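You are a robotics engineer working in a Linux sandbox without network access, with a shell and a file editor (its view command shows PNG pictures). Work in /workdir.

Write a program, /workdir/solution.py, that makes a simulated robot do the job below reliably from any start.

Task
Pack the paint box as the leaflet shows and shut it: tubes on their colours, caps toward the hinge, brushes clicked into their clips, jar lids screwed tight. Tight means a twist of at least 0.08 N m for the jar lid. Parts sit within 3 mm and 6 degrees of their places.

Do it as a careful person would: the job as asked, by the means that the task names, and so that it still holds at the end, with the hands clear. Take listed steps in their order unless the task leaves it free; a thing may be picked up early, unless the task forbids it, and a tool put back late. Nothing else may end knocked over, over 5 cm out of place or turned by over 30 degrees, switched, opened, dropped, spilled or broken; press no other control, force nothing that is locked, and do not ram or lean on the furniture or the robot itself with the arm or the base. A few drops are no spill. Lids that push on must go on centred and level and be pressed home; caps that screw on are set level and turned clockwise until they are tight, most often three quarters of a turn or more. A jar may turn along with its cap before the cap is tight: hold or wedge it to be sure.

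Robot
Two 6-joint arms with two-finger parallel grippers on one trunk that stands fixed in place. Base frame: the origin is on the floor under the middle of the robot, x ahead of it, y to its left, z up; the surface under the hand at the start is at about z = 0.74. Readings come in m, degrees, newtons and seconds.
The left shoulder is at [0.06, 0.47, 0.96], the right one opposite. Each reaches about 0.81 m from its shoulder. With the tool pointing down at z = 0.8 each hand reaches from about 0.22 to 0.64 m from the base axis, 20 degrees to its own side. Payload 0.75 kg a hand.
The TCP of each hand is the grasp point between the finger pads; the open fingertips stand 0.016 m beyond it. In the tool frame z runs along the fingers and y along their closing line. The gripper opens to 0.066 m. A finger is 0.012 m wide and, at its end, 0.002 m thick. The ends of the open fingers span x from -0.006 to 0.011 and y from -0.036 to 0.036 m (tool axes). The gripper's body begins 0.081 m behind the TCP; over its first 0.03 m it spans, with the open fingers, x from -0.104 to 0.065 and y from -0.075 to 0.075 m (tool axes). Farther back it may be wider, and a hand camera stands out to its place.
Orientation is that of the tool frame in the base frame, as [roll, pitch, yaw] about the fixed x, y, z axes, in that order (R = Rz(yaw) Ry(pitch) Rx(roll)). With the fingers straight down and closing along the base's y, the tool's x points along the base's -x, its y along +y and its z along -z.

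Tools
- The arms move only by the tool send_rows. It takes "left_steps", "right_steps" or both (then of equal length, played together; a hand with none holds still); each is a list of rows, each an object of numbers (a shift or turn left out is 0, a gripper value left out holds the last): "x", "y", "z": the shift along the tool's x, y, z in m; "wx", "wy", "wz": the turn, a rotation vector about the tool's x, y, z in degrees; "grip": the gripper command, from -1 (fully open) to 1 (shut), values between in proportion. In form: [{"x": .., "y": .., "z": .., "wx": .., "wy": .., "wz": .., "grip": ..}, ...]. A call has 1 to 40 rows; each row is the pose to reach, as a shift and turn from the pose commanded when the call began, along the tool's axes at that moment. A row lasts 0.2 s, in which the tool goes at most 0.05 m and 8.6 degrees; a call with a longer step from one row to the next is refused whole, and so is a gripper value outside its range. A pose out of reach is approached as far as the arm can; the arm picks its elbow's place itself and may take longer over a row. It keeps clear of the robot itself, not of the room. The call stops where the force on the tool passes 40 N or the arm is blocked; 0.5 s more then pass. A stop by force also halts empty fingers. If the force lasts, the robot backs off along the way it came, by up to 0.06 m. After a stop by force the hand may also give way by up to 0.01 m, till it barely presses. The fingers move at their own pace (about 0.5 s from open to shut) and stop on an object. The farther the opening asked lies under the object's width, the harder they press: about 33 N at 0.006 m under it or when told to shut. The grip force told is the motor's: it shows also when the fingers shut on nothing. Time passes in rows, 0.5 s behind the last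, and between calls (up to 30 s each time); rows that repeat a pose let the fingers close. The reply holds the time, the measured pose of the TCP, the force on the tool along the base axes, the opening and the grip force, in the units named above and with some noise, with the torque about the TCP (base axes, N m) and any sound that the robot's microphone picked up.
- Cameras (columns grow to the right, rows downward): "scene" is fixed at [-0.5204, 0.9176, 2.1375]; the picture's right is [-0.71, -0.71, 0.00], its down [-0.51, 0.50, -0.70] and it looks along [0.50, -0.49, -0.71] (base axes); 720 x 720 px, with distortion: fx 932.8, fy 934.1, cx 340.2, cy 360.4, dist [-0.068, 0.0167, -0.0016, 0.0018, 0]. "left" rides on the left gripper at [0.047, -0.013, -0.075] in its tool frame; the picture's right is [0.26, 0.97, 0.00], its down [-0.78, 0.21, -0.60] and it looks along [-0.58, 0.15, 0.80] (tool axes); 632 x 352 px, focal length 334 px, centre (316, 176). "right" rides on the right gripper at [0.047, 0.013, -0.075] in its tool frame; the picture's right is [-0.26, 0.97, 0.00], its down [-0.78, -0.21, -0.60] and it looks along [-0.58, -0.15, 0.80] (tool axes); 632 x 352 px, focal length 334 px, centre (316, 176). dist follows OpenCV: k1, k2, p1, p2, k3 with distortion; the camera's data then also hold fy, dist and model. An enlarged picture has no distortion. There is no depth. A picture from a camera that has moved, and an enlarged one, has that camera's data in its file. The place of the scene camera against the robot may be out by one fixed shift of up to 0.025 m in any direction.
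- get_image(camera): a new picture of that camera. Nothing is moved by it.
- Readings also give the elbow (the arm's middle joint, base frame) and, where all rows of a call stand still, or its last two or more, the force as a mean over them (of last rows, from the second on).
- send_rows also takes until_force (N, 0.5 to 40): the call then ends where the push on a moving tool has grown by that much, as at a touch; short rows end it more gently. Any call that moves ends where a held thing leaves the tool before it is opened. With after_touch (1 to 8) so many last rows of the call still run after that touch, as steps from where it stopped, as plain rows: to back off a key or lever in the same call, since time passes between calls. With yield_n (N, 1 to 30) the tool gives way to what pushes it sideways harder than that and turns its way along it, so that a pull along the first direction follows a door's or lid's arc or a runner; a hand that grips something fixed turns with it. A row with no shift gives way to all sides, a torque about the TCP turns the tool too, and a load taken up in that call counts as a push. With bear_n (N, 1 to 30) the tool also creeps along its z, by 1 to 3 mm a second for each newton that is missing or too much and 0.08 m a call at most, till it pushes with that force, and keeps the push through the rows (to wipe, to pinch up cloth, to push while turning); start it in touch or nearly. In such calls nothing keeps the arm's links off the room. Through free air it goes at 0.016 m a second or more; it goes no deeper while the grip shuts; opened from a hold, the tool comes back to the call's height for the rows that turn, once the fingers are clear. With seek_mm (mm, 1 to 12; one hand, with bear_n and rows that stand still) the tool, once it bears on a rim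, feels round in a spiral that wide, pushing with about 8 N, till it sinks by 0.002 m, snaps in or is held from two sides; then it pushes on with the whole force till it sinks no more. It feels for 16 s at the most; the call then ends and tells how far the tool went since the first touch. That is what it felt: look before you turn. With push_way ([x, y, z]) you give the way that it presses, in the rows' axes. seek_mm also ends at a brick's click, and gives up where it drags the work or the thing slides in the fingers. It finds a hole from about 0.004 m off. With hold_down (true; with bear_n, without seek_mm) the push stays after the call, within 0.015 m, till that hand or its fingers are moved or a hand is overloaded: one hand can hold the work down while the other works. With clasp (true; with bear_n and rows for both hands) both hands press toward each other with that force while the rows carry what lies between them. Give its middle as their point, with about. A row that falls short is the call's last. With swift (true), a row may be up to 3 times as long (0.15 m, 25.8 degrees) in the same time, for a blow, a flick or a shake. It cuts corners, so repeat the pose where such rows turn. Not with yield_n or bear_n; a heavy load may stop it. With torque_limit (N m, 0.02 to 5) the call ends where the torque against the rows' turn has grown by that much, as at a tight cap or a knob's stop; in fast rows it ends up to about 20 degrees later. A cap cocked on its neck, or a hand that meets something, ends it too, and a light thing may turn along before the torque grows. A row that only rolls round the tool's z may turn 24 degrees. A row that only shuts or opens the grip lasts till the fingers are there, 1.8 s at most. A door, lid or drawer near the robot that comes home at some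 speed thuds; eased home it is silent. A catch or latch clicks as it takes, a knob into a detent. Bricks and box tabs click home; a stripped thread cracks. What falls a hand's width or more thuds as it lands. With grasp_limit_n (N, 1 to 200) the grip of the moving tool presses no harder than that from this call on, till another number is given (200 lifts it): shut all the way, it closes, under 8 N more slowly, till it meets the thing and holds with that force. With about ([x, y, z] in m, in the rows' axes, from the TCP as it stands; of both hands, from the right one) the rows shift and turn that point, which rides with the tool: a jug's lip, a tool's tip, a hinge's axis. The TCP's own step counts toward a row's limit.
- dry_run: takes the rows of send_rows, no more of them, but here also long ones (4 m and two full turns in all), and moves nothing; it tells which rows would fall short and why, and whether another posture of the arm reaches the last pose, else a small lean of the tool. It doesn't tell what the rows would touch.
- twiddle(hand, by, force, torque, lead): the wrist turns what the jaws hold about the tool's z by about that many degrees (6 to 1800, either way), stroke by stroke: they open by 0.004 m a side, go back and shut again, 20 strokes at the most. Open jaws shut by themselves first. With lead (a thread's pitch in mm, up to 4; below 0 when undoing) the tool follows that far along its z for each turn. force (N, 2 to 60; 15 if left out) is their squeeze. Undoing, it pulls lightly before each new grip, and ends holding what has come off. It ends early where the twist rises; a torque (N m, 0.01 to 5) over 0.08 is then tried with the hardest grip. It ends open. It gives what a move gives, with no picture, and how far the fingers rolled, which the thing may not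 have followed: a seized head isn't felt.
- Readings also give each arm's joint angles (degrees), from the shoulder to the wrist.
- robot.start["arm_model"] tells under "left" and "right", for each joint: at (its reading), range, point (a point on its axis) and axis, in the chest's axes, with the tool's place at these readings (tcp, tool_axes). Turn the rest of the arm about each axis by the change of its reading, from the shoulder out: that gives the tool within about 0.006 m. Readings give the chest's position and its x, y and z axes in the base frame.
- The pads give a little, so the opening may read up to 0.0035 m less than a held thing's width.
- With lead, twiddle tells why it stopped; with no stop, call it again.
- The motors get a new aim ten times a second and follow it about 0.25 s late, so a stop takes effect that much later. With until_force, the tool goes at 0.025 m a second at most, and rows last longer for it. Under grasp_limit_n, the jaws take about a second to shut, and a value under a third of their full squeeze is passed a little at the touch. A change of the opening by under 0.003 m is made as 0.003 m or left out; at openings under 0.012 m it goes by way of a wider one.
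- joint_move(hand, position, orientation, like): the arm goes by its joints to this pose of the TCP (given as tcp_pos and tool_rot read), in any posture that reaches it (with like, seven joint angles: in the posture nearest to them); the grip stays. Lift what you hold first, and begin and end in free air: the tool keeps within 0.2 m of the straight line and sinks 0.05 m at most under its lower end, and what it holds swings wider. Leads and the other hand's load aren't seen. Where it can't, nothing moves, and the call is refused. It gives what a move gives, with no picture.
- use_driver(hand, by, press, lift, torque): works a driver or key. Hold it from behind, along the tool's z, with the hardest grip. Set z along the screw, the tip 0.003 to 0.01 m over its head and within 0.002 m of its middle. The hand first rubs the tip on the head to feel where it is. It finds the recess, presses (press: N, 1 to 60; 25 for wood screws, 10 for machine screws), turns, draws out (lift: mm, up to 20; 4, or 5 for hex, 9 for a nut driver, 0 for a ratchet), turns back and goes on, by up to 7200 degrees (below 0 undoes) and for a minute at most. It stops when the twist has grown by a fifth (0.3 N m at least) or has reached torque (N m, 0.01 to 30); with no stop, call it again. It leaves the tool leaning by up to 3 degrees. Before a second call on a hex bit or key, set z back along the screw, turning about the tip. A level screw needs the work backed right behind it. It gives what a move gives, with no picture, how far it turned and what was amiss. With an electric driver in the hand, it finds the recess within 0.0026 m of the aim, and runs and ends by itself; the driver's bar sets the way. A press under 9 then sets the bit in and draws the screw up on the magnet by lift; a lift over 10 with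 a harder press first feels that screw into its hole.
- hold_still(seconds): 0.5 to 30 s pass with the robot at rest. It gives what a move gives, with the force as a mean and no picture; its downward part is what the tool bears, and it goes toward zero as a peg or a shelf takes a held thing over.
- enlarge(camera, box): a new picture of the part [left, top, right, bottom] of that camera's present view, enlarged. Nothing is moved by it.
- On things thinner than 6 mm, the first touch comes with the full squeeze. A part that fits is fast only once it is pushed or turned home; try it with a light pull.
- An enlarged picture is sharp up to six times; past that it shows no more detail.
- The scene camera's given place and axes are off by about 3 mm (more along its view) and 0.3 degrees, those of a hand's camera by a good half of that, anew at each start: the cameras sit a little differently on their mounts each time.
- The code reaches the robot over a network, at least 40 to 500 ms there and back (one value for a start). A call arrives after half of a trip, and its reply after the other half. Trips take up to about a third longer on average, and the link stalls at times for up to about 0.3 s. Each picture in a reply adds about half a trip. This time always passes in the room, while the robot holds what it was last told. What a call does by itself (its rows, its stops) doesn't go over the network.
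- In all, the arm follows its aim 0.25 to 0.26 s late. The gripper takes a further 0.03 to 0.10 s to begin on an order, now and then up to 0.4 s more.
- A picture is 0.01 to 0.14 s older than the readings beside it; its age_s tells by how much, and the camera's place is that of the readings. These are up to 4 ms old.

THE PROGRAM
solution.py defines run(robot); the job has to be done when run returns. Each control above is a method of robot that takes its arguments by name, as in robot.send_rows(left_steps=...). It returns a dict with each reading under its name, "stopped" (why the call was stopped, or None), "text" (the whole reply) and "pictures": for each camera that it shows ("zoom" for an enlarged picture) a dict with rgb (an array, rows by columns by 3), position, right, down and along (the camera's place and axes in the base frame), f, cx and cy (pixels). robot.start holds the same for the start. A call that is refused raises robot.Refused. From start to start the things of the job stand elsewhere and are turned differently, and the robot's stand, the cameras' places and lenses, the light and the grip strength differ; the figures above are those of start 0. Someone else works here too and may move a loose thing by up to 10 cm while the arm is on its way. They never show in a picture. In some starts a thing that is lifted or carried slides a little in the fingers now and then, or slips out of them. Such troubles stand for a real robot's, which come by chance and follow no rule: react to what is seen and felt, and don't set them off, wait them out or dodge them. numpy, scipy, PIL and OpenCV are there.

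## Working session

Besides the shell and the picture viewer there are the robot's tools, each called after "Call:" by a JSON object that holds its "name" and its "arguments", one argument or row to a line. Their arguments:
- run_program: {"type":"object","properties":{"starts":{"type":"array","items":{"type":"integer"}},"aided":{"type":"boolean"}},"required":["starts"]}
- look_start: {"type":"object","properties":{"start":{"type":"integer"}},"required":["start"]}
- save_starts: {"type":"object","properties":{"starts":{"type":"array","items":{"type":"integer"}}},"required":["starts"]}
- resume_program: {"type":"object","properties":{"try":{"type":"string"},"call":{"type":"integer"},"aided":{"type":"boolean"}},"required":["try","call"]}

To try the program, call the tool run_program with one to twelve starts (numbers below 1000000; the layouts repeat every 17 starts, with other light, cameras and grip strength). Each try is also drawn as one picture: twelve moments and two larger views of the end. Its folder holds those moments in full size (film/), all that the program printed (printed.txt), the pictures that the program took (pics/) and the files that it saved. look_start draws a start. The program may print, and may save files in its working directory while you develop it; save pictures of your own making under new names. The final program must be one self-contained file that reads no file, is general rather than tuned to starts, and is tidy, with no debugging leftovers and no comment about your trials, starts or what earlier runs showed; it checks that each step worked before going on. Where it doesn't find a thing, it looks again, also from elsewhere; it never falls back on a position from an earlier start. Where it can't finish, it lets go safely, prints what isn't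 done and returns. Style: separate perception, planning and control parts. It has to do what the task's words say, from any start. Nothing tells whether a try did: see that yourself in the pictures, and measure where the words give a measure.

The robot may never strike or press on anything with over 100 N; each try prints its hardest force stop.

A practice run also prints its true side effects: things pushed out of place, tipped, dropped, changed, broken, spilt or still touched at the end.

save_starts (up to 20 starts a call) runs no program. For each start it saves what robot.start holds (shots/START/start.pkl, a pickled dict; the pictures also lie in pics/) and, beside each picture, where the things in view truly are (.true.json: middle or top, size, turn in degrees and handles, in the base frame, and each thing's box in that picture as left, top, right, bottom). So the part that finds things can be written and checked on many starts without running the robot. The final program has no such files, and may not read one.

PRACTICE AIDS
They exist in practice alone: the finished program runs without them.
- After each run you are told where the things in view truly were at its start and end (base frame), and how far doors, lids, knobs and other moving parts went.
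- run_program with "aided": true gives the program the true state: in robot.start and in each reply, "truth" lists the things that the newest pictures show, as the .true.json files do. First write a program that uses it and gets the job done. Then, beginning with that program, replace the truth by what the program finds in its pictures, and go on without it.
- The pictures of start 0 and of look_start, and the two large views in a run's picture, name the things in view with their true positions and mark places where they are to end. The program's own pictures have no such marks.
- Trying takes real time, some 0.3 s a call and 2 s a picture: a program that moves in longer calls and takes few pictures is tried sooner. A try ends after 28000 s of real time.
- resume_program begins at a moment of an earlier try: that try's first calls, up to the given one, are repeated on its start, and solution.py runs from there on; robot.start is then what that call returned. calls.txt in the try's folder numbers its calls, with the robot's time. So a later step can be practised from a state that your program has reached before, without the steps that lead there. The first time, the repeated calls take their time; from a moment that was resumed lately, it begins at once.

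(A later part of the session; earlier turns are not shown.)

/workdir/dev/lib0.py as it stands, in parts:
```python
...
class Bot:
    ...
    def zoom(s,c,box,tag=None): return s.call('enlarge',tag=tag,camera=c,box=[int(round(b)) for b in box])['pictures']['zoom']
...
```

```bash
cd /workdir && cat dev/x1.py dev/x3.py dev/x4.py dev/x5.py; cat dev/util.py dev/mont.py dev/plotlay.py; cat dev/fitbox.py
```

```text
def run(robot):
    L,A=begin(robot)
    try:
        for s in SIDES: park(A[s])
        a=A['left']
        for k,col,roll,force in((0,'white',14,8),(1,'yellow',0,8),(3,'red',0,200),(4,'purple',0,4)):
            name=col+' paint tube'; P=L.find(name); B=L.find('paint box',cam=None); goal=B@pose((-125+33*k,-50.6,17.8))
            G=choose(a,P,goal,[pose((0,8,0),turn(Y*roll)@turn(Z*y)@DOWN)@pose((0,0,-13)) for y in(90,-90)],24)
            pick(a,name,G,36,force); B=L.find('paint box',cam=None); goal=B@pose((-125+33*k,-50.6,17.8))
            T=carry_to(a,name,goal,inverse(G),30)
            a.line(shifted(T,Z*8),step=8); a.say('8 over',T); a.line(shifted(T,-Z*2),step=4,learn=False); a.say('set',T); print('   in',rel(goal,L.find(name,cam='left')),L.t['tilt'])
            a.grip(24); a.say('open',T); a.line(shifted(T,Z*12),step=5); a.say('12 up',T); a.line(shifted(T,Z*70)); print('   end',rel(goal,L.find(name,cam='left')),L.t['tilt'],rel(B,L.find('paint box',cam=None)))
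    finally: L.save()
def where(a,name,goal,msg):
    L=a.link; P=L.find(name,goal[:3,3],a.side); print('  ',msg,rel(goal,P),L.t['tilt'],L.t['foot_top_z']); return P
def run(robot):
    L,A=begin(robot)
    try:
        for s in SIDES: park(A[s])
        a=A['right']; box=lambda:L.find('paint box',cam=None)
        for k,col,roll in((2,'black',14),(1,'blue',8),(0,'red',0)):
            name=col+' paint brush'; P=L.find(name); r=BRUSH_RADIUS[col]; seat=pose((-27,CLIP_Y[k],21+r)); goal=box()@seat
            G=choose(a,P,goal,[tip((0,0,-2.5),turn(X*roll)@turn(Y*p)@turn(Z*y)@DOWN) for y in(0,180) for p in(0,15,25,35) for roll in(0,8,14,20,26)],14)
            pick(a,name,G,26,200); goal=box()@seat
            T=carry_to(a,name,goal,inverse(G),12)
            for d in(4,0,-6,-12,-18,-24):
                r=a.line(shifted(T,Z*d),step=6,learn=False) if d>=0 else a.rows([shifted(a.aim,-Z*3),shifted(a.aim,-Z*6),shifted(a.aim,-Z*6)]); a.say(f'press {d}',T)
                if 'click' in r['text'] or r['stopped']: break
            where(a,name,goal,'in'); a.follow([a.q+[0,-.1,0,0,0,0]],learn=False); a.grip(18); a.say('open',T); a.line(shifted(T,Z*70)); where(a,name,goal,'end'); print(rel(goal@inverse(seat),box()))
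    finally: L.save()
def run(robot):
    L,A=begin(robot)
    try:
        for s in SIDES: park(A[s])
        a=A['right']; box=lambda:L.find('paint box',cam=None)
        name='red paint brush'; P=L.find(name); seat=pose((-27,CLIP_Y[0],24.5)); goal=box()@seat
        G=choose(a,P,goal,[tip((0,0,-2.5),turn(X*roll)@turn(Y*p)@turn(Z*y)@DOWN) for y in(0,180) for p in(0,15,25) for roll in(0,8)],14)
        pick(a,name,G,26,200); T=carry_to(a,name,box()@seat,inverse(G),10)
        for off in(3,2,1,0):
            U=shifted(T,goal[:3,0]*off); a.line(shifted(U,Z*7)); a.line(U,step=5,learn=False); base=joints_at(a.side,a.aim); f=0
            for g in(4,8,16):
                r=press(a,base,-Z*f,-Z*g); f=g; a.say(f'off {off} press {g}',T)
                if 'snap' in r['text']: break
            where(a,name,box()@seat,'in'); press(a,base,-Z*f,0*Z)
            if 'snap' in r['text']: break
        a.grip(18); a.line(shifted(T,Z*70)); where(a,name,box()@seat,'end')
        for name,seat,offs,zt in(('tack tin',pose((117,55,27)),(2.2,1.4,.7,0),5),('wax jar',pose((117,-67,26)),(2.2,1.4,.7,0),-3),('wax jar',pose((117,-14,26)),(-2.5,),-3)):
            P=L.find(name,np.array([300,-400,750])); goal=box()@seat
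            if name=='wax jar':
                k=round(wrap(yaw_of(goal)-yaw_of(P)+40)/90); Q=turn(Z*-90*k); Gs=[tip((0,0,zt),turn(Z*y)@DOWN) for y in(0,180)]
            else: Q=np.eye(3); Gs=[tip((0,0,zt),turn(Y*r)@turn(X*p)@turn(Z*y)@DOWN) for y in(90,-90) for p in(0,8,16) for r in(0,)]
            G=choose(a,P@pose(rotation=Q.T),goal,Gs,40)
            pick(a,name,pose(rotation=Q.T)@G,52,20,P[:3,3]); T=carry_to(a,name,box()@seat,inverse(G),16,90)
            for off in offs:
                U=shifted(T,goal[:3,1]*off); a.line(shifted(U,Z*19)); a.line(shifted(U,Z*14)); a.fine(shifted(U,Z*13),n=4)
                if len(offs)==1:
                    a.line(shifted(U,Z*11)); r=a.rows([a.aim]*3,bear_n=8,seek_mm=5); a.say('seek',T); a.aim=a.T
                else: a.line(shifted(U,Z*4),step=3,learn=False); a.say(f'off {off} down',T)
                where(a,name,box()@seat,'in')
                if a.T[2,3]-T[2,3]<8: break
            a.line(shifted(a.T,Z*(T[2,3]-a.T[2,3]-1)),learn=False); a.grip(40); a.line(shifted(a.T,Z*70)); where(a,name,box()@seat,'end'); a.sync()
        for y in(-67,-14):
            name='jar lid'; P=L.find(name,np.array([200,-400,750])); seat=pose((117,y,8+36+5)); goal=box()@seat; P=pose(P[:3,3],goal[:3,:3]); G=tip((0,0,-2),turn(Z*0)@DOWN)
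            pick(a,name,inverse(L.find(name,P[:3,3],None))@P@G,52,15,P[:3,3]); T=carry_to(a,name,box()@seat,inverse(G),6,1)
            a.line(shifted(T,-Z*10),step=3,learn=False); a.say('lid down',T); where(a,name,goal,'on'); a.say('',T); print(a.q)
            for i in range(2):
                r=L.call('twiddle',hand='right',by=540,force=20,torque=.12,lead=3); a.say('twiddled',T); where(a,name,goal,'tw'); print(a.q)
            a.aim=a.T; a.grip(50); a.line(shifted(a.T,Z*70)); where(a,name,goal,'end'); a.sync()
    finally: L.save()
import re
def lidnow(L):
    L.pic('scene'); return [t['now'] for t in L.truth if 'now' in t]
def cover_tool(B,ang,depth,w,rho=195):
    C=B@cover_at(ang); E=apply(C,(-148,111.3-rho,36)); z=B[:3,:3]@unit(np.array([1,0,-1.])); radial=-C[:3,1]
    y=unit(np.cross(z,radial)); y*=np.sign(y@C[:3,2])
    return [pose(E+y*w/2+z*(depth-16),np.c_[np.cross(y*s,z),y*s,z]) for s in(1,-1)]
def run(robot):
    L,A=begin(robot)
    try:
        for s in SIDES: park(A[s])
        a=A['right']; a.grip(52); first=True
        for y in(-100,-250,-400,-550):
            out=[]
            for x in(200,230,260):
                for yaw in(0,90,180,-90):
                    T=pose((x,y,745),turn(Z*yaw)@DOWN)
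                    if abs(joints_at('right',T)[5])>170: out.append('--'); continue
                    v=six_of(inverse(a.aim)@T); r=robot.dry_run(right_steps=[dict(zip(('x','y','z','wx','wy','wz'),map(float,np.r_[v[:3]/1e3,v[3:]])))])
                    m=re.search(r'short by ([\d.]+)',r['text']); out.append((m.group(1)[2:]+('b' if 'body' in r['text'] else '')) if m else 'ok')
                    if m and first: print(r['text'][:400],[k for k in r]); first=False
                out.append('|')
            print(y,*out)
        a=A['left']; box=lambda:L.find('paint box'); B=box()
        G=choose(a,B,B,[tip((7,-16,10.5),turn(Z*y)@DOWN) for y in(90,-90)],50)
        travel(a,shifted(B@G,Z*70),grip=50); a.line(shifted(B@G,Z*20)); B2=box(); print(rel(B,B2)); a.fine(shifted(B@G,Z*15)); a.line(B@G,step=6); a.say('down',B@G); a.grip(0,grasp_limit_n=200); a.say('shut',B@G); hand=inverse(box())@a.T
        for d in((40,30,0),(40,60,-30),(40,60,-75),(40,60,-10),(-20,0,0)):
            goal=pose(B[:3,3]+(d[0],d[1],0),turn(Z*d[2])@B[:3,:3]); T=goal@hand; a.line(T,step=12,learn=False); print('drag',d,rel(goal,box()),rel(T,a.T),L.t['tilt']); a.say('',T)
            for i in range(2):
                q=joints_at('left',a.aim)+(joints_at('left',T)-a.q)*.9; q0=joints_at('left',a.aim); a.rows([tool_at('left',q0+(q-q0)*min(1,k/4)) for k in range(1,6)]); print('   again',rel(goal,box()),rel(T,a.T))
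        a.rows([tool_at('left',a.q+a.th[:,0])]*2); a.grip(46); a.line(shifted(a.T,Z*70)); B=box(); print('left at',rel(goal,B))
        k=int(np.argmax([min(joint_room(joints_at('left',cover_tool(B,g,14,50)[k])) for g in(105,50,0)) for k in(0,1)]))
        for kk in(0,1): print([joints_at('left',cover_tool(B,g,14,50)[kk]).round() for g in(105,0)])
        travel(a,cover_tool(B,105,-45,50)[k]@pose((0,0,0)),grip=60)
        def to(ang,depth,w,play=0,n=1):
            T=cover_tool(B,ang,depth,w-2*play)[k]; a.line(T,step=12,grip=w,learn=False); a.say(f'ang {ang} now {lidnow(L)}',T)
        to(105,-15,60,18); to(105,18,60,18); to(105,18,36,6)
        for ang,w in((95,36),(85,36),(75,38),(65,44),(50,56),(30,60),(15,62),(7,62)): to(ang,16,w)
        to(4,9,62); to(2.5,4,62); to(1.2,0,62); to(1,-6,62); to(1,-40,62)
        B=box(); T=B@tip((-20,-85,60),turn(Z*90)@DOWN); travel(a,shifted(T,Z*30),grip=10,cover=0); a.line(shifted(T,Z*1)); base=joints_at('left',a.aim); f=0
        for g in(5,12,20,28):
            press(a,base,-Z*f,-Z*g); f=g; a.say(f'press {g} {lidnow(L)}',T)
        a.line(shifted(T,Z*60),learn=False); print(lidnow(L))
    finally: L.save()
import sys,json,glob; sys.path.insert(0,'/workdir/dev')
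from lib0 import *
from mont import mont
from scipy.optimize import least_squares
def load(path):
    c=json.load(open(path[:-4]+'.json'))
    for k in ('position','right','down','along','dist'):
        if k in c: c[k]=np.array(c[k],float)
    c['rgb']=cv2.imread(path)[...,::-1].copy(); return c
def tobox(c,xy,yaw,z=0.74):
    R=Rz(yaw); d=dict(c); d['position']=R.T@(c['position']-np.r_[xy,z])
    for k in('right','down','along'): d[k]=R.T@c[k]
    return d
def moved(c,t,w=(0,0,0)):
    d=dict(c); d['position']=c['position']+t; R=rv(np.array(w,float))
    for k in('right','down','along'): d[k]=R@c[k]
    return d
def rectify(c,z,x0,x1,y0,y1,res):
    xs=np.arange(x0,x1,res); ys=np.arange(y1,y0,-res); X,Y=np.meshgrid(xs,ys)
    uv=proj(c,np.c_[X.ravel(),Y.ravel(),np.full(X.size,z)]).astype('f4').reshape(*X.shape,2)
    return cv2.remap(c['rgb'],uv,None,cv2.INTER_LINEAR)
def back(c,uv,z):
    uv=np.atleast_2d(uv).astype(float); d=np.outer((uv[:,0]-c['cx'])/c['f'],c['right'])+np.outer((uv[:,1]-c['cy'])/c['f'],c['down'])+c['along']
    return c['position']+d*((z-c['position'][2])/d[:,2])[:,None]
import sys,cv2,numpy as np
def mont(ims,cols,out,w=None,names=None):
    ims=[cv2.imread(i) if isinstance(i,str) else i for i in ims]
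    if w: ims=[cv2.resize(i,(w,int(i.shape[0]*w/i.shape[1])),interpolation=cv2.INTER_AREA) for i in ims]
    H=max(i.shape[0] for i in ims);W=max(i.shape[1] for i in ims)
    rows=-(-len(ims)//cols); m=np.zeros((rows*H,cols*W,3),np.uint8)
    for k,i in enumerate(ims):
        y,x=k//cols*H,k%cols*W; m[y:y+i.shape[0],x:x+i.shape[1]]=i
        if names: cv2.putText(m,names[k],(x+3,y+14),0,0.45,(0,255,255),1)
    cv2.imwrite(out,m)
if __name__=='__main__':
    cols=int(sys.argv[1]); w=int(sys.argv[2])
    mont(sys.argv[3:],cols,'/workdir/tmp/a.png',w,[a.split('/')[-1][:-4] for a in sys.argv[3:]])
exec(open('/workdir/dev/util.py').read())
COL=dict(white=(255,255,255),yellow=(0,220,240),orange=(0,130,250),red=(0,0,230),purple=(170,40,130),blue=(255,60,0),green=(0,160,0),black=(0,0,0),wax=(0,90,170),tack=(110,110,0),jar=(30,30,30),paint=(100,160,210))
def things(s):
    T={}
    for c in('scene','left','right'):
        d=json.load(open(f'/workdir/shots/{s}/pics/000_{c}.true.json'))
        for t in (d if isinstance(d,list) else [v for v in d.values() if isinstance(v,list)][0]): T[t['name'],tuple(t['centre'])]=t
    return [t for t in T.values() if 'size' in t]
if __name__=='__main__':
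  ims=[]
  for s in range(17):
    im=np.full((250,470,3),170,np.uint8); k=330
    px=lambda P:np.round(np.c_[235-np.atleast_2d(P)[:,1]*k,250-(np.atleast_2d(P)[:,0]-.08)*k]).astype(np.int32)
    for y in(.47,-.47):
        for r in(.6,.7): cv2.circle(im,tuple(px([.06,y])[0]),int(r*k),(130,130,130),1)
    for x in(.2,.4,.6): cv2.line(im,tuple(px([x,.7])[0]),tuple(px([x,-.7])[0]),(155,155,155),1)
    T=things(s)
    for t in T:
        R=Rz(t['yaw'])[:2,:2]; h=np.array(t['size'][:2])/2; c=np.array(t['centre'][:2])
        cv2.fillConvexPoly(im,px(c+(np.array([[1,1],[1,-1],[-1,-1],[-1,1]])*h)@R.T),COL[t['name'].split()[0]])
        if 'box' in t['name']: cv2.polylines(im,[px(c+np.array([[.148,.122],[.148,.18],[-.148,.18],[-.148,.122]])@R.T)],True,(0,50,120),1)
    cv2.putText(im,f'{s} ({len(T)})',(4,16),0,.6,(0,0,0),2); cv2.rectangle(im,(0,0),(469,249),(0,0,0),1); ims.append(im)
  mont(ims,4,'/workdir/tmp/a.png')
exec(open('/workdir/dev/util.py').read())
from scipy import ndimage as ndi
PAR=dict(W=148,D=111,H=36,t=7,zf=5,x0=-126,pitch=33,pw=10,py0=-85,py1=-19,dt=1.5,dh=14,dx=-109.5,by0=0,by1=6,bh=20,bx1=89,mw=10.5,sx0=-54,sx1=-2,sy=26.5,sp=27.3,sw=5,
  kx=118,ky0=-66,ky1=-11.5,ko=20.5,ki=18,kh=15,ty=59,to=28.5,ti=26,th=15,tx=118)
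TC=[(200,200,205),(230,195,30),(225,125,45),(185,45,40),(105,55,150),(50,75,170),(35,115,65)]
SC=[(175,50,40),(55,85,180),(45,38,32)]
TOP=np.array((215,175,125.));FLOOR=np.array((175,138,95.))
def build(p):
    g=type('g',(),p); S=[];P=[]
    S+=[(-g.W,g.W,-g.D,g.D,0,g.zf)]
    E=[]
    def rect(x0,x1,y0,y1,z,col,sides='lrfb',inward=1):
        for s,a,b,n in(('l',(x0,y0),(x0,y1),(1,0)),('r',(x1,y0),(x1,y1),(-1,0)),('f',(x0,y0),(x1,y0),(0,1)),('b',(x0,y1),(x1,y1),(0,-1))):
            if s in sides: E.append((np.r_[a,z],np.r_[b,z],np.r_[n,0]*inward,np.array(col,float)))
    w=(1,.7,.3)
    S+=[(-g.W,-g.W+g.t,-g.D,g.D,0,g.H),(g.W-g.t,g.W,-g.D,g.D,0,g.H),(-g.W,g.W,-g.D,-g.D+g.t,0,g.H),(-g.W,g.W,g.D-g.t,g.D,0,g.H)]
    rect(-g.W,g.W,-g.D,g.D,g.H,w,'lrf'); rect(-g.W+g.t,g.W-g.t,-g.D+g.t,g.D-g.t,g.H,w,inward=-1)
    for k in range(7):
        x=g.x0+g.pitch*k; rect(x-g.pw,x+g.pw,g.py0,g.py1,g.zf,TC[k]-FLOOR)
        rect(x-g.mw,x+g.mw,g.by0,g.by1,g.bh,TC[k]-TOP,'lr'); rect(x-g.mw,x+g.mw,g.by0,g.by1,g.bh,TC[k]-FLOOR*.9,'fb')
        x=g.dx+g.pitch*k; S.append((x-g.dt,x+g.dt,-g.D,g.by0,0,g.dh)); rect(x-g.dt,x+g.dt,-g.D+g.t,g.by0,g.dh,w,'lr')
    S.append((-g.W,g.bx1,g.by0,g.by1,0,g.bh))
    for k in range(3):
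        y=g.sy+g.sp*k; rect(g.sx0,g.sx1,y-g.sw,y+g.sw,g.zf,SC[k]-FLOOR)
        for x in(-69,11): S.append((x-5,x+5,y-9,y+9,0,30))
    for x,y,yo,yi,h in((g.kx,g.ky0,g.ko,g.ki,g.kh),(g.kx,g.ky1,g.ko,g.ki,g.kh),(g.tx,g.ty,g.to,g.ti,g.th)):
        rect(x-g.ko,x+g.ko,y-yo,y+yo,h,w); rect(x-g.ki,x+g.ki,y-yi,y+yi,h,w,inward=-1)
        S+=[(x-g.ko,x-g.ki,y-yo,y+yo,0,h),(x+g.ki,x+g.ko,y-yo,y+yo,0,h),(x-g.ko,x+g.ko,y-yo,y-yi,0,h),(x-g.ko,x+g.ko,y+yi,y+yo,0,h)]
    return np.array(S)/1000,E
S0,E0=build(PAR); NS=[max(2,int(np.linalg.norm(e[1]-e[0])/4)) for e in E0]
IDX=np.repeat(np.arange(len(NS)),NS); FR=np.concatenate([(np.arange(n)+1)/(n+1) for n in NS])[:,None]
def samples(p):
    S,E=build(p); a,b,n,c=(np.array([e[i] for e in E])[IDX] for i in range(4))
    return S,(a+(b-a)*FR)/1000,(b-a)/np.linalg.norm(b-a,axis=1)[:,None],n,c/np.linalg.norm(c,axis=1)[:,None]
def visible(c,P,S):
    P=P+[0,0,3e-4]; d=c['position']-P; d[np.abs(d)<1e-9]=1e-9
    t0=(S[None,:,0::2]-P[:,None])/d[:,None]; t1=(S[None,:,1::2]-P[:,None])/d[:,None]
    lo=np.minimum(t0,t1).max(2); hi=np.maximum(t0,t1).min(2)
    return ~((hi>np.maximum(lo,0))&(lo<1)).any(1)
def setup(c,p):
    S,P,T,N,C=samples(p); uv=proj(c,P); h,w=c['rgb'].shape[:2]
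    ok=((P-c['position'])@c['along']>0.03)&(uv[:,0]>3)&(uv[:,0]<w-4)&(uv[:,1]>3)&(uv[:,1]<h-4)
    i=np.where(ok)[0]; i=i[visible(c,P[i]+N[i]*2e-4,S)&visible(c,P[i]-N[i]*1e-3,S)]
    t=proj(c,P[i]+T[i]*1e-3)-uv[i]; t/=np.linalg.norm(t,axis=1)[:,None]; n=np.c_[-t[:,1],t[:,0]]
    n*=np.sign(((proj(c,P[i]+N[i]*1e-3)-uv[i])*n).sum(1))[:,None]
    return i,P[i],uv[i],t,n,C[i]
def prof(img,uv,t,n,C,rad,step=.5):
    s=np.arange(-rad,rad+.01,step); acc=0
    for k in(-1.5,0,1.5):
        q=(uv[:,None]+n[:,None]*s[None,:,None]+k*t[:,None]).astype('f4'); acc=acc+cv2.remap(img,q,None,cv2.INTER_LINEAR,borderMode=cv2.BORDER_REPLICATE)
    v=(acc*C[:,None]).sum(2)/3
    return s,ndi.gaussian_filter1d(v,.8/step,axis=1,order=1,mode='nearest')/step,acc/3
def measure(c,p,rad):
    i,P,uv,t,n,C=setup(c,p); s,g,raw=prof(c['rgb'].astype('f4'),uv,t,n,C,rad+1)
    k=np.argmax(g*np.exp(-.5*(s/rad)**2),1).clip(2,len(s)-3); r=np.arange(len(k))
    for _ in range(2): k=(k+np.where(g[r,k+1]>g[r,k],1,0)-np.where(g[r,k-1]>g[r,k],1,0)).clip(1,len(s)-2)
    a,b,d=g[r,k-1],g[r,k],g[r,k+1]; off=s[k]+.25*(a-d)/np.minimum(a-2*b+d,-1e-6)
    dark=(raw.max(2)<60)&(raw[...,0]-raw[...,2]<10)
    ok=(b>4)&(b>=a)&(b>=d)&~dark.any(1)
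    return i[ok],(uv+n*off[:,None])[ok],n[ok]
def pert(c,x): return moved(c,x[:3]*1e-3,x[3:6]*.1)
def coarse(c,p,rad=45):
    img=cv2.GaussianBlur(c['rgb'].astype('f4'),(0,0),2.5); gx=cv2.Sobel(img,-1,1,0)/8; gy=cv2.Sobel(img,-1,0,1)/8
    best=None; h,w=img.shape[:2]
    for roll in(-4,-2,0,2,4):
        c1=moved(c,0,c['along']*roll); i,P,uv,t,n,C=setup(c1,p); k=np.abs(C-C[0]).sum(1)>.05; uv,n,C=uv[k],n[k],C[k]
        sh=np.array([(a,b) for a in range(-rad,rad+1,3) for b in range(-rad,rad+1,3)])
        q=np.round(uv[None]+sh[:,None]).astype(int); x=q[...,0].clip(0,w-1); y=q[...,1].clip(0,h-1)
        sc=np.tanh(((gx[y,x]*C).sum(2)*n[:,0]+(gy[y,x]*C).sum(2)*n[:,1])/8).sum(1); j=sc.argmax()
        if best is None or sc[j]>best[0]: best=(sc[j],c1,sh[j])
    _,c1,s=best
    return moved(c1,0,np.degrees(-s[0]/c['f']*c1['down']+s[1]/c['f']*c1['right']))
def refine(c,p,rads=(14,10,7,5,3,3)):
    PP=samples(p)[1]
    for rad in rads:
        i,q,n=measure(c,p,rad)
        r=least_squares(lambda x:np.r_[((proj(pert(c,x),PP[i])-q)*n).sum(1),x*.03],np.zeros(6),loss='cauchy',f_scale=rad/4); c=pert(c,r.x)
    return c,len(i),np.median(np.abs(r.fun))
def overlay(c,p):
    im=c['rgb'][...,::-1].copy()
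    for u in setup(c,p)[2]: cv2.circle(im,tuple(np.round(u*16).astype(int)),8,(0,255,0),-1,cv2.LINE_AA,4)
    return im
def bodycam(c,xy,yaw): return tobox(c,np.array(xy)+(Rz(yaw)@[0,.0107,0])[:2],yaw)
if __name__=='__main__':
    cams={};orig={}
    for f in sorted(glob.glob('runs/005_start12/pics/*_left.png')+glob.glob('runs/005_start12/pics/*_right.png')):
        if '000_' in f: continue
        orig[f]=c=bodycam(load(f),[.365,.074],-88); cams[f],n,e=refine(coarse(c,PAR),PAR); print(f[-13:],n,round(e,2),end='; ')
    for f in sorted(glob.glob('runs/004_start1/pics/00[5678]_zoom.png')):
        c=moved(bodycam(load(f),[.458,-.034],-91),np.array([0.0001,-0.0187,-0.0015]),[-0.1254,0.0903,0.1204]); cams[f],n,e=refine(c,PAR,(8,5,4)); print(f[-13:],n,round(e,2))
    keys=[k for k in PAR if k not in('W','H','bx1')]; p=dict(PAR); names=list(cams)
    for it in range(6):
        ms=[measure(cams[f],p,4 if it<3 else 2.5) for f in names]; PP=samples(p)[1]
        dP=[(samples({**p,k:p[k]+.01})[1]-PP)/.01 for k in keys]; nk=len(keys); N=nk+6*len(names); A=np.eye(N)*.05;B=np.zeros(N); allr=[]
        for j,(f,(i,q,n)) in enumerate(zip(names,ms)):
            c=cams[f]; F=lambda cc,P:((proj(cc,P)-q)*n).sum(1); r=F(c,PP[i]); J=np.zeros((len(i),N))
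            for k in range(nk): J[:,k]=(F(c,PP[i]+dP[k][i]*.01)-r)/.01
            for k in range(6): J[:,nk+6*j+k]=(F(pert(c,np.eye(6)[k]*.01),PP[i])-r)/.01
            w=1/(1+(r/(1 if it<3 else .5))**2); A+=J.T@(J*w[:,None]); B-=J.T@(w*r); allr+=list(abs(r))
        x=np.linalg.solve(A,B)
        for k in range(nk): p[keys[k]]+=x[k]
        for j,f in enumerate(names): cams[f]=pert(cams[f],x[nk+6*j:nk+6*j+6])
        print(it,np.median(allr))
        if it in(1,3):
            for f in names: cams[f]=refine(cams[f],p,(5,3))[0]
    print({k:round(float(v),2) for k,v in p.items()})
    pickle.dump((p,{f:{k:v for k,v in c.items() if k!='rgb'} for f,c in cams.items()}),open('tmp/boxfit.pkl','wb'))
    mont([overlay(cams[f],p) for f in [names[i] for i in (2,6,17,20,21,25)]],2,'tmp/a.png')
```

View /workdir/start0/pics/000_scene.png

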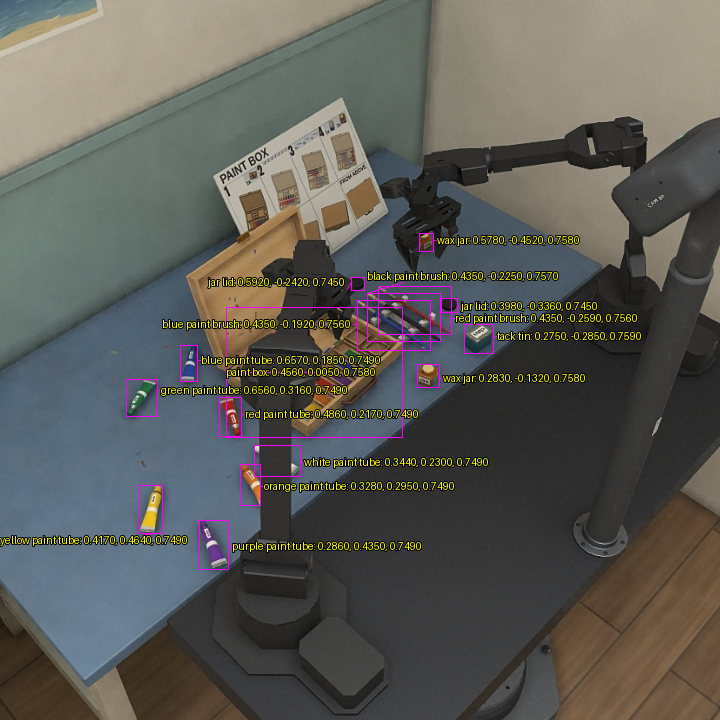

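View /workdir/start0/pics/000_right.png

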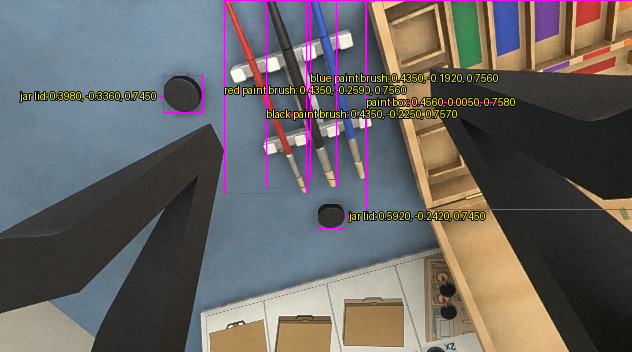

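View /workdir/start0/pics/000_left.png

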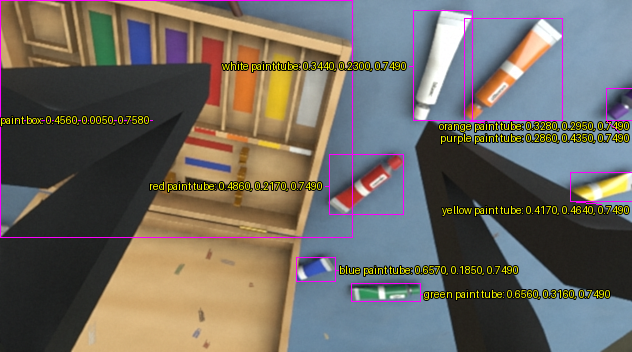

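```bash
cd /workdir && python3 dev/plotlay.py && cat dev/lib0.py && cat shots/0/pics/000_scene.true.json | head -c 1500; ls runs; cat start0/pics/000_scene.json
```

```text
import numpy as np, cv2, pickle, math, time, os, sys
from scipy.spatial.transform import Rotation as Rot
np.set_printoptions(precision=4, suppress=True, linewidth=160)
DOWN=np.diag([-1.,1,-1])
def Rz(d): return Rot.from_euler('z',d,degrees=True).as_matrix()
def rv(v): return Rot.from_rotvec(v,degrees=True).as_matrix()
def torv(R): return Rot.from_matrix(R).as_rotvec(degrees=True)
def rpy(v): return Rot.from_euler('xyz',v,degrees=True).as_matrix()
def torpy(R): return Rot.from_matrix(R).as_euler('xyz',degrees=True)
class Bot:
    def __init__(s,robot):
        s.r=robot; s.last=robot.start; s.log=[]; s.n=0
        s.cmd={h:[np.array(robot.start[h+'_tcp_pos']),rpy(robot.start[h+'_tool_rot'])] for h in('left','right')}
        for h in s.cmd:
            if abs(torv(s.cmd[h][1]@DOWN.T)).max()<1.5: s.cmd[h][1]=DOWN.copy()
    def call(s,name,tag=None,**k):
        r=getattr(s.r,name)(**k); s.n+=1
        if 'left_tcp_pos' in r: s.last=r
        e={kk:v for kk,v in r.items() if kk!='pictures'}
        e['pics']={c:{kk:v for kk,v in p.items() if kk!='rgb'} for c,p in r.get('pictures',{}).items()}
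        s.log.append(dict(n=s.n,name=name,args=k,reply=e,tag=tag,state={kk:v for kk,v in s.last.items() if kk not in('pictures','truth')},cmd={h:[a.copy() for a in c] for h,c in s.cmd.items()}))
        return r
    def pose(s,h): return np.array(s.last[h+'_tcp_pos']),rpy(s.last[h+'_tool_rot'])
    def go(s,h,p,R=None,grip=None,step=0.03,astep=7,hold=1,quiet=False,**k):
        p0,R0=s.cmd[h]; p=np.array(p,float); R=R0 if R is None else R
        d=R0.T@(p-p0); w=torv(R0.T@R)
        n=max(1,math.ceil(np.linalg.norm(d)/step),math.ceil(np.linalg.norm(w)/astep))
        if n+hold>40:
            s.go(h,(p+p0)/2,R0@rv(w/2),grip,step,astep,0,True,**k); return s.go(h,p,R,grip,step,astep,hold,quiet,**k)
        rows=[]
        for i in list(range(1,n+1))+[n]*hold:
            row=dict(zip(('x','y','z','wx','wy','wz'),map(float,np.r_[d,w]*i/n)))
            if grip is not None: row['grip']=grip
            rows.append(row)
        s.cmd[h]=[p,R]
        r=s.call('send_rows',**{h+'_steps':rows},**k)
        pm,Rm=s.pose(h)
        if not quiet: print(s.n,h,'cmd',p,'err mm',((pm-p)*1000).round(1),'rot',torv(Rm@R.T).round(1),'F',r[h+'_contact_force'],'T',r[h+'_wrist_torque'],'w',r[h+'_grip_width'],r[h+'_finger_force'],r['stopped'],s.extra(r))
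        return r
    def extra(s,r):
        return [l for l in r['text'].split('\n') if not l.startswith(('left_','right_','chest','time','left joints','right joints'))]
    def jm(s,h,p,R,**k):
        s.cmd[h]=[np.array(p,float),R]
        r=s.call('joint_move',hand=h,position=list(map(float,p)),orientation=list(map(float,torpy(R))),**k)
        pm,Rm=s.pose(h); print(s.n,h,'jm',np.array(p),'err mm',((pm-p)*1000).round(1),'rot',torv(Rm@R.T).round(1),r[h+'_joint angles'],r['stopped'],s.extra(r))
        return r
    def pic(s,c,tag=None): return s.call('get_image',tag=tag,camera=c)['pictures'][c]
    def zoom(s,c,box,tag=None): return s.call('enlarge',tag=tag,camera=c,box=[int(round(b)) for b in box])['pictures']['zoom']
    def save(s): pickle.dump(s.log,open('log.pkl','wb'))
def proj(c,P):
    P=np.atleast_2d(P)-c['position']; z=P@c['along']; x=P@c['right']/z; y=P@c['down']/z
    if 'dist' in c:
        k1,k2,p1,p2,k3=c['dist']; r2=x*x+y*y; g=1+k1*r2+k2*r2*r2+k3*r2**3
        x,y=x*g+2*p1*x*y+p2*(r2+2*x*x),y*g+p1*(r2+2*y*y)+2*p2*x*y
    return np.c_[c['f']*x+c['cx'],c.get('fy',c['f'])*y+c['cy']]
def truth(r,name): return [t for t in r['truth'] if t['name']==name]
# own joints: q=[azimuth, shoulder, elbow, roll, pitch, spin] deg ; readings: left q1,q4,q6 negated
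SH={'left':np.array([.06,.47,.96]),'right':np.array([.06,-.47,.96])}
def Ry(d): return rv([0,d,0])
def Rx(d): return rv([d,0,0])
def fk(h,q):
    A=Rz(q[0])@Ry(q[1]); e=SH[h]+A@[.06,0,.3]; B=A@Ry(q[2]); w=e+B@[0,0,.3]; R=B@Rz(q[3])@Ry(q[4])@Rz(q[5])
    return w+R[:,2]*.2,R
def ik(h,p,R):
    w=p-R[:,2]*.2-SH[h]; az=math.atan2(w[1],w[0]); r=math.hypot(w[0],w[1]); d=np.linalg.norm(w); a=math.hypot(.06,.3); o=math.atan2(.06,.3)
    bend=math.acos(np.clip((d*d-a*a-.09)/(.6*a),-1,1)); up=math.atan2(r,w[2])-math.atan2(.3*math.sin(bend),a+.3*math.cos(bend))
    q=np.degrees([az,up-o,bend+o]); M=(Rz(q[0])@Ry(q[1]+q[2])).T@R
    return np.r_[q,np.degrees([math.atan2(M[1,2],M[0,2]),math.acos(M[2,2]),math.atan2(M[2,1],-M[2,0])])]
def qread(h,st):
    q=np.array(st[h+'_joint angles'])[[0,1,3,4,5,6]]
    return q*([-1,1,1,-1,1,-1] if h=='left' else 1)
def fine(b,h,p,R,n=3,tol=0.0012,**k):
    p=np.array(p,float); b.go(h,p,R,quiet=True,**k)
    for i in range(n):
        pm,Rm=b.pose(h)
        if np.linalg.norm(pm-p)<tol: break
        b.go(h,b.cmd[h][0]+p-pm,R@Rm.T@b.cmd[h][1],quiet=True,**k)
    pm,Rm=b.pose(h); print(b.n,'fine',h,((pm-p)*1e3).round(1),torv(Rm@R.T).round(1),b.last['stopped'],b.extra(b.last))
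def gv(w): return float(np.clip(1-2*w/0.066,-1,1))
def bpose(r):
    t=truth(r,'paint box')[0]; R=Rz(t['yaw']); return np.r_[t['centre'][:2],.74]+R@[0,.0107,0],R,t['yaw']
def tell(b,*names):
    r=b.call('get_image',camera='scene')
    print('   truth',[{k:v for k,v in t.items() if k in('name','centre','yaw','tilt','now')} for t in r['truth'] if any(n in t['name'] for n in names)])
    return r
{"time_s": 0.0, "things": [{"name": "paint box", "centre": [0.456, 0.005, 0.758], "size": [0.296, 0.243, 0.036], "yaw": -85.0, "tilt": 0, "foot_top_z": [0.74, 0.776], "box": [226, 307, 402, 437]}, {"name": "white paint tube", "centre": [0.344, 0.23, 0.749], "size": [0.027, 0.098, 0.019], "yaw": -82.0, "tilt": 0, "foot_top_z": [0.74, 0.759], "box": [254, 445, 300, 476]}, {"name": "yellow paint tube", "centre": [0.417, 0.464, 0.749], "size": [0.027, 0.098, 0.019], "yaw": -140.0, "tilt": 0, "foot_top_z": [0.74, 0.759], "box": [139, 485, 162, 533]}, {"name": "orange paint tube", "centre": [0.328, 0.295, 0.749], "size": [0.027, 0.098, 0.019], "yaw": -104.0, "tilt": 0, "foot_top_z": [0.74, 0.759], "box": [240, 464, 260, 505]}, {"name": "red paint tube", "centre": [0.486, 0.217, 0.749], "size": [0.027, 0.098, 0.019], "yaw": 64.0, "tilt": 0, "foot_top_z": [0.74, 0.759], "box": [219, 397, 241, 436]}, {"name": "purple paint tube", "centre": [0.286, 0.435, 0.749], "size": [0.027, 0.098, 0.019], "yaw": -111.0, "tilt": 0, "foot_top_z": [0.74, 0.759], "box": [199, 520, 228, 569]}, {"name": "blue paint tube", "centre": [0.657, 0.185, 0.749], "size": [0.027, 0.098, 0.019], "yaw": -137.0, "tilt": 0, "foot_top_z": [0.74, 0.759], "box": [180, 345, 197, 381]}, {"name": "green paint tube", "centre": [0.656, 0.316, 0.749], "size": [0.027, 0.098, 0.019], "yaw": 27.0, "tilt": 0, "foot_top_z": [0.74, 0.759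], "box": [126, 379, 157, 416]}, {"name": "wax jar", "centre": [0.578, -0.452, 0.758], "size": [002_start1
003_start13
004_start1
004_start13
004_start4
004_start8
005_start12
006_start1
007_start13
008_start13
009_start13
010_start12
011_start13
011_start3
011_start9
012_start12
013_start12
014_start12
015_start12
016_start12
017_start12
018_start12
{"position": [-0.5204, 0.9176, 2.1375], "right": [-0.7052, -0.7091, 0.0], "down": [-0.505, 0.5022, -0.702], "along": [0.4977, -0.495, -0.7122], "f": 932.8, "cx": 340.2, "cy": 360.4, "fy": 934.1, "dist": [-0.068, 0.0167, -0.0016, 0.0018, 0], "model": "radial", "age_s": 0.039}
```

View /workdir/tmp/a.png

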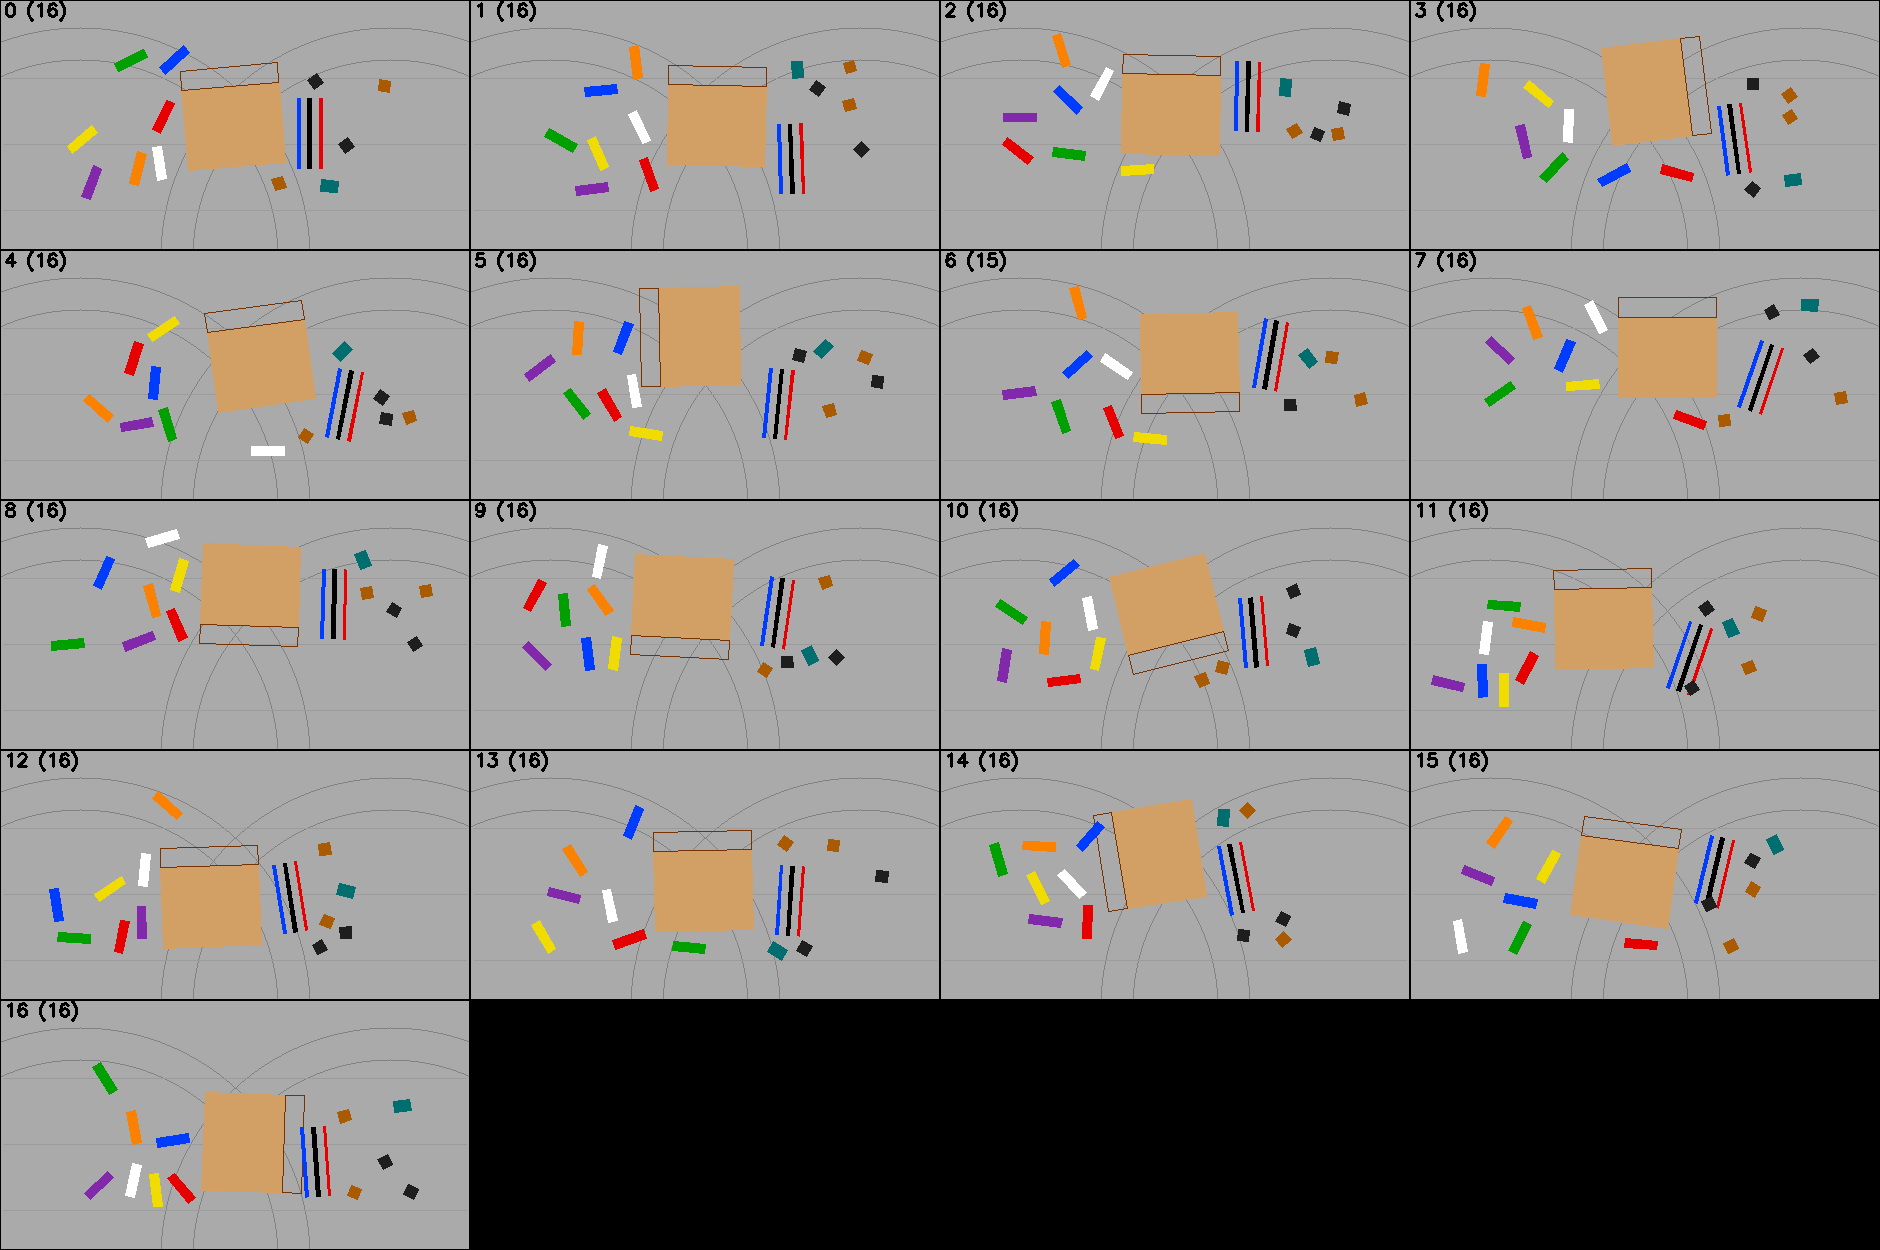

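```bash
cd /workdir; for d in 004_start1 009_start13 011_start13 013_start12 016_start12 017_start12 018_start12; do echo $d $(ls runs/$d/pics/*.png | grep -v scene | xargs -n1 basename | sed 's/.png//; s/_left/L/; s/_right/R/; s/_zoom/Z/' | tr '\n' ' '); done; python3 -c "
import cv2,glob
for f in sorted(glob.glob('runs/004_start1/pics/*zoom.png')): print(f,cv2.imread(f).shape, open(f[:-4]+'.json').read()[-90:])"; grep enlarge runs/004_start1/calls.txt | head -3
```

```text
004_start1 000L 000R 005Z 006Z 007Z 008Z 009Z 010Z
009_start13 000L 000R 007Z 010Z 013Z 015Z 021L 022Z 024L 025Z 028L 029Z 031L 032Z 035R 036Z 039R 040Z 042R 043Z 046R 047Z 049R 050Z 052R 053Z 056R 057Z 060R 061Z
011_start13 000L 000R 004L 006L 008L 011L 016R 018R 021R 023R 029Z 030Z 031Z 032Z 033Z 034Z 035Z 037R 038Z 039Z 040Z 041Z 045R 048R 051R 053R 057R 059R 061R 065R 068R 070R
013_start12 000L 000R 016L 020L 022L 027L 031L 035L 040L 050L 054L 056L 061L 065L 070L 073L 078L 088L 091L 094L 099L 101L 102L 106L 110L 120L 124L 126L 131L 135L 139L 143L 147L
016_start12 000L 000R 016R 020R 022R 027R 031R 036R 044R 049R 059R 063R 065R 070R 074R 079R 087R 092R 102R 106R 108R 113R 117R 122R 130R 135R
017_start12 000L 000R 014R 017R 020R 025R 028R 035R 044R 048R 058R 062R 064R 069R 072R 082R 090R 095R 106R 110R 112R 116R 118R 122R 127R 137R 141R 149R 153R 155R 159R 164R 168R 178R 182R 192R 196R 198R 202R 206R 208R 211R 214R 217R 227R 230R 232R 236R 240R 242R 245R 247R 250R
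018_start12 000L 000R
runs/004_start1/pics/005_zoom.png (720, 720, 3) along": [0.4853, -0.4275, -0.7627], "f": 1705.2, "cx": 394.2, "cy": 356.8, "age_s": 0.126}
runs/004_start1/pics/006_zoom.png (720, 720, 3) along": [0.4853, -0.4275, -0.7627], "f": 4342.0, "cx": 541.6, "cy": -27.2, "age_s": 0.133}
runs/004_start1/pics/007_zoom.png (720, 720, 3) along": [0.4853, -0.4275, -0.7627], "f": 4351.6, "cx": 115.3, "cy": 266.0, "age_s": 0.126}
runs/004_start1/pics/008_zoom.png (720, 720, 3) "along": [0.4853, -0.4275, -0.7627], "f": 4335.7, "cx": 816.6, "cy": 248.3, "age_s": 0.11}
runs/004_start1/pics/009_zoom.png (720, 720, 3) along": [0.4853, -0.4275, -0.7627], "f": 4354.7, "cx": 397.6, "cy": 512.1, "age_s": 0.113}
runs/004_start1/pics/010_zoom.png (720, 720, 3) along": [0.4853, -0.4275, -0.7627], "f": 2505.0, "cx": 624.0, "cy": 703.2, "age_s": 0.117}
4 8.1 s enlarge
5 8.2 s enlarge
6 8.4 s enlarge
```

```bash
cd /workdir && python3 dev/mont.py 3 632 runs/013_start12/pics/{020,022,035}_left.png runs/016_start12/pics/{020,036}_right.png runs/017_start12/pics/{058,072,110,122,192,206,217}_right.png
```

```text
(no output)
```

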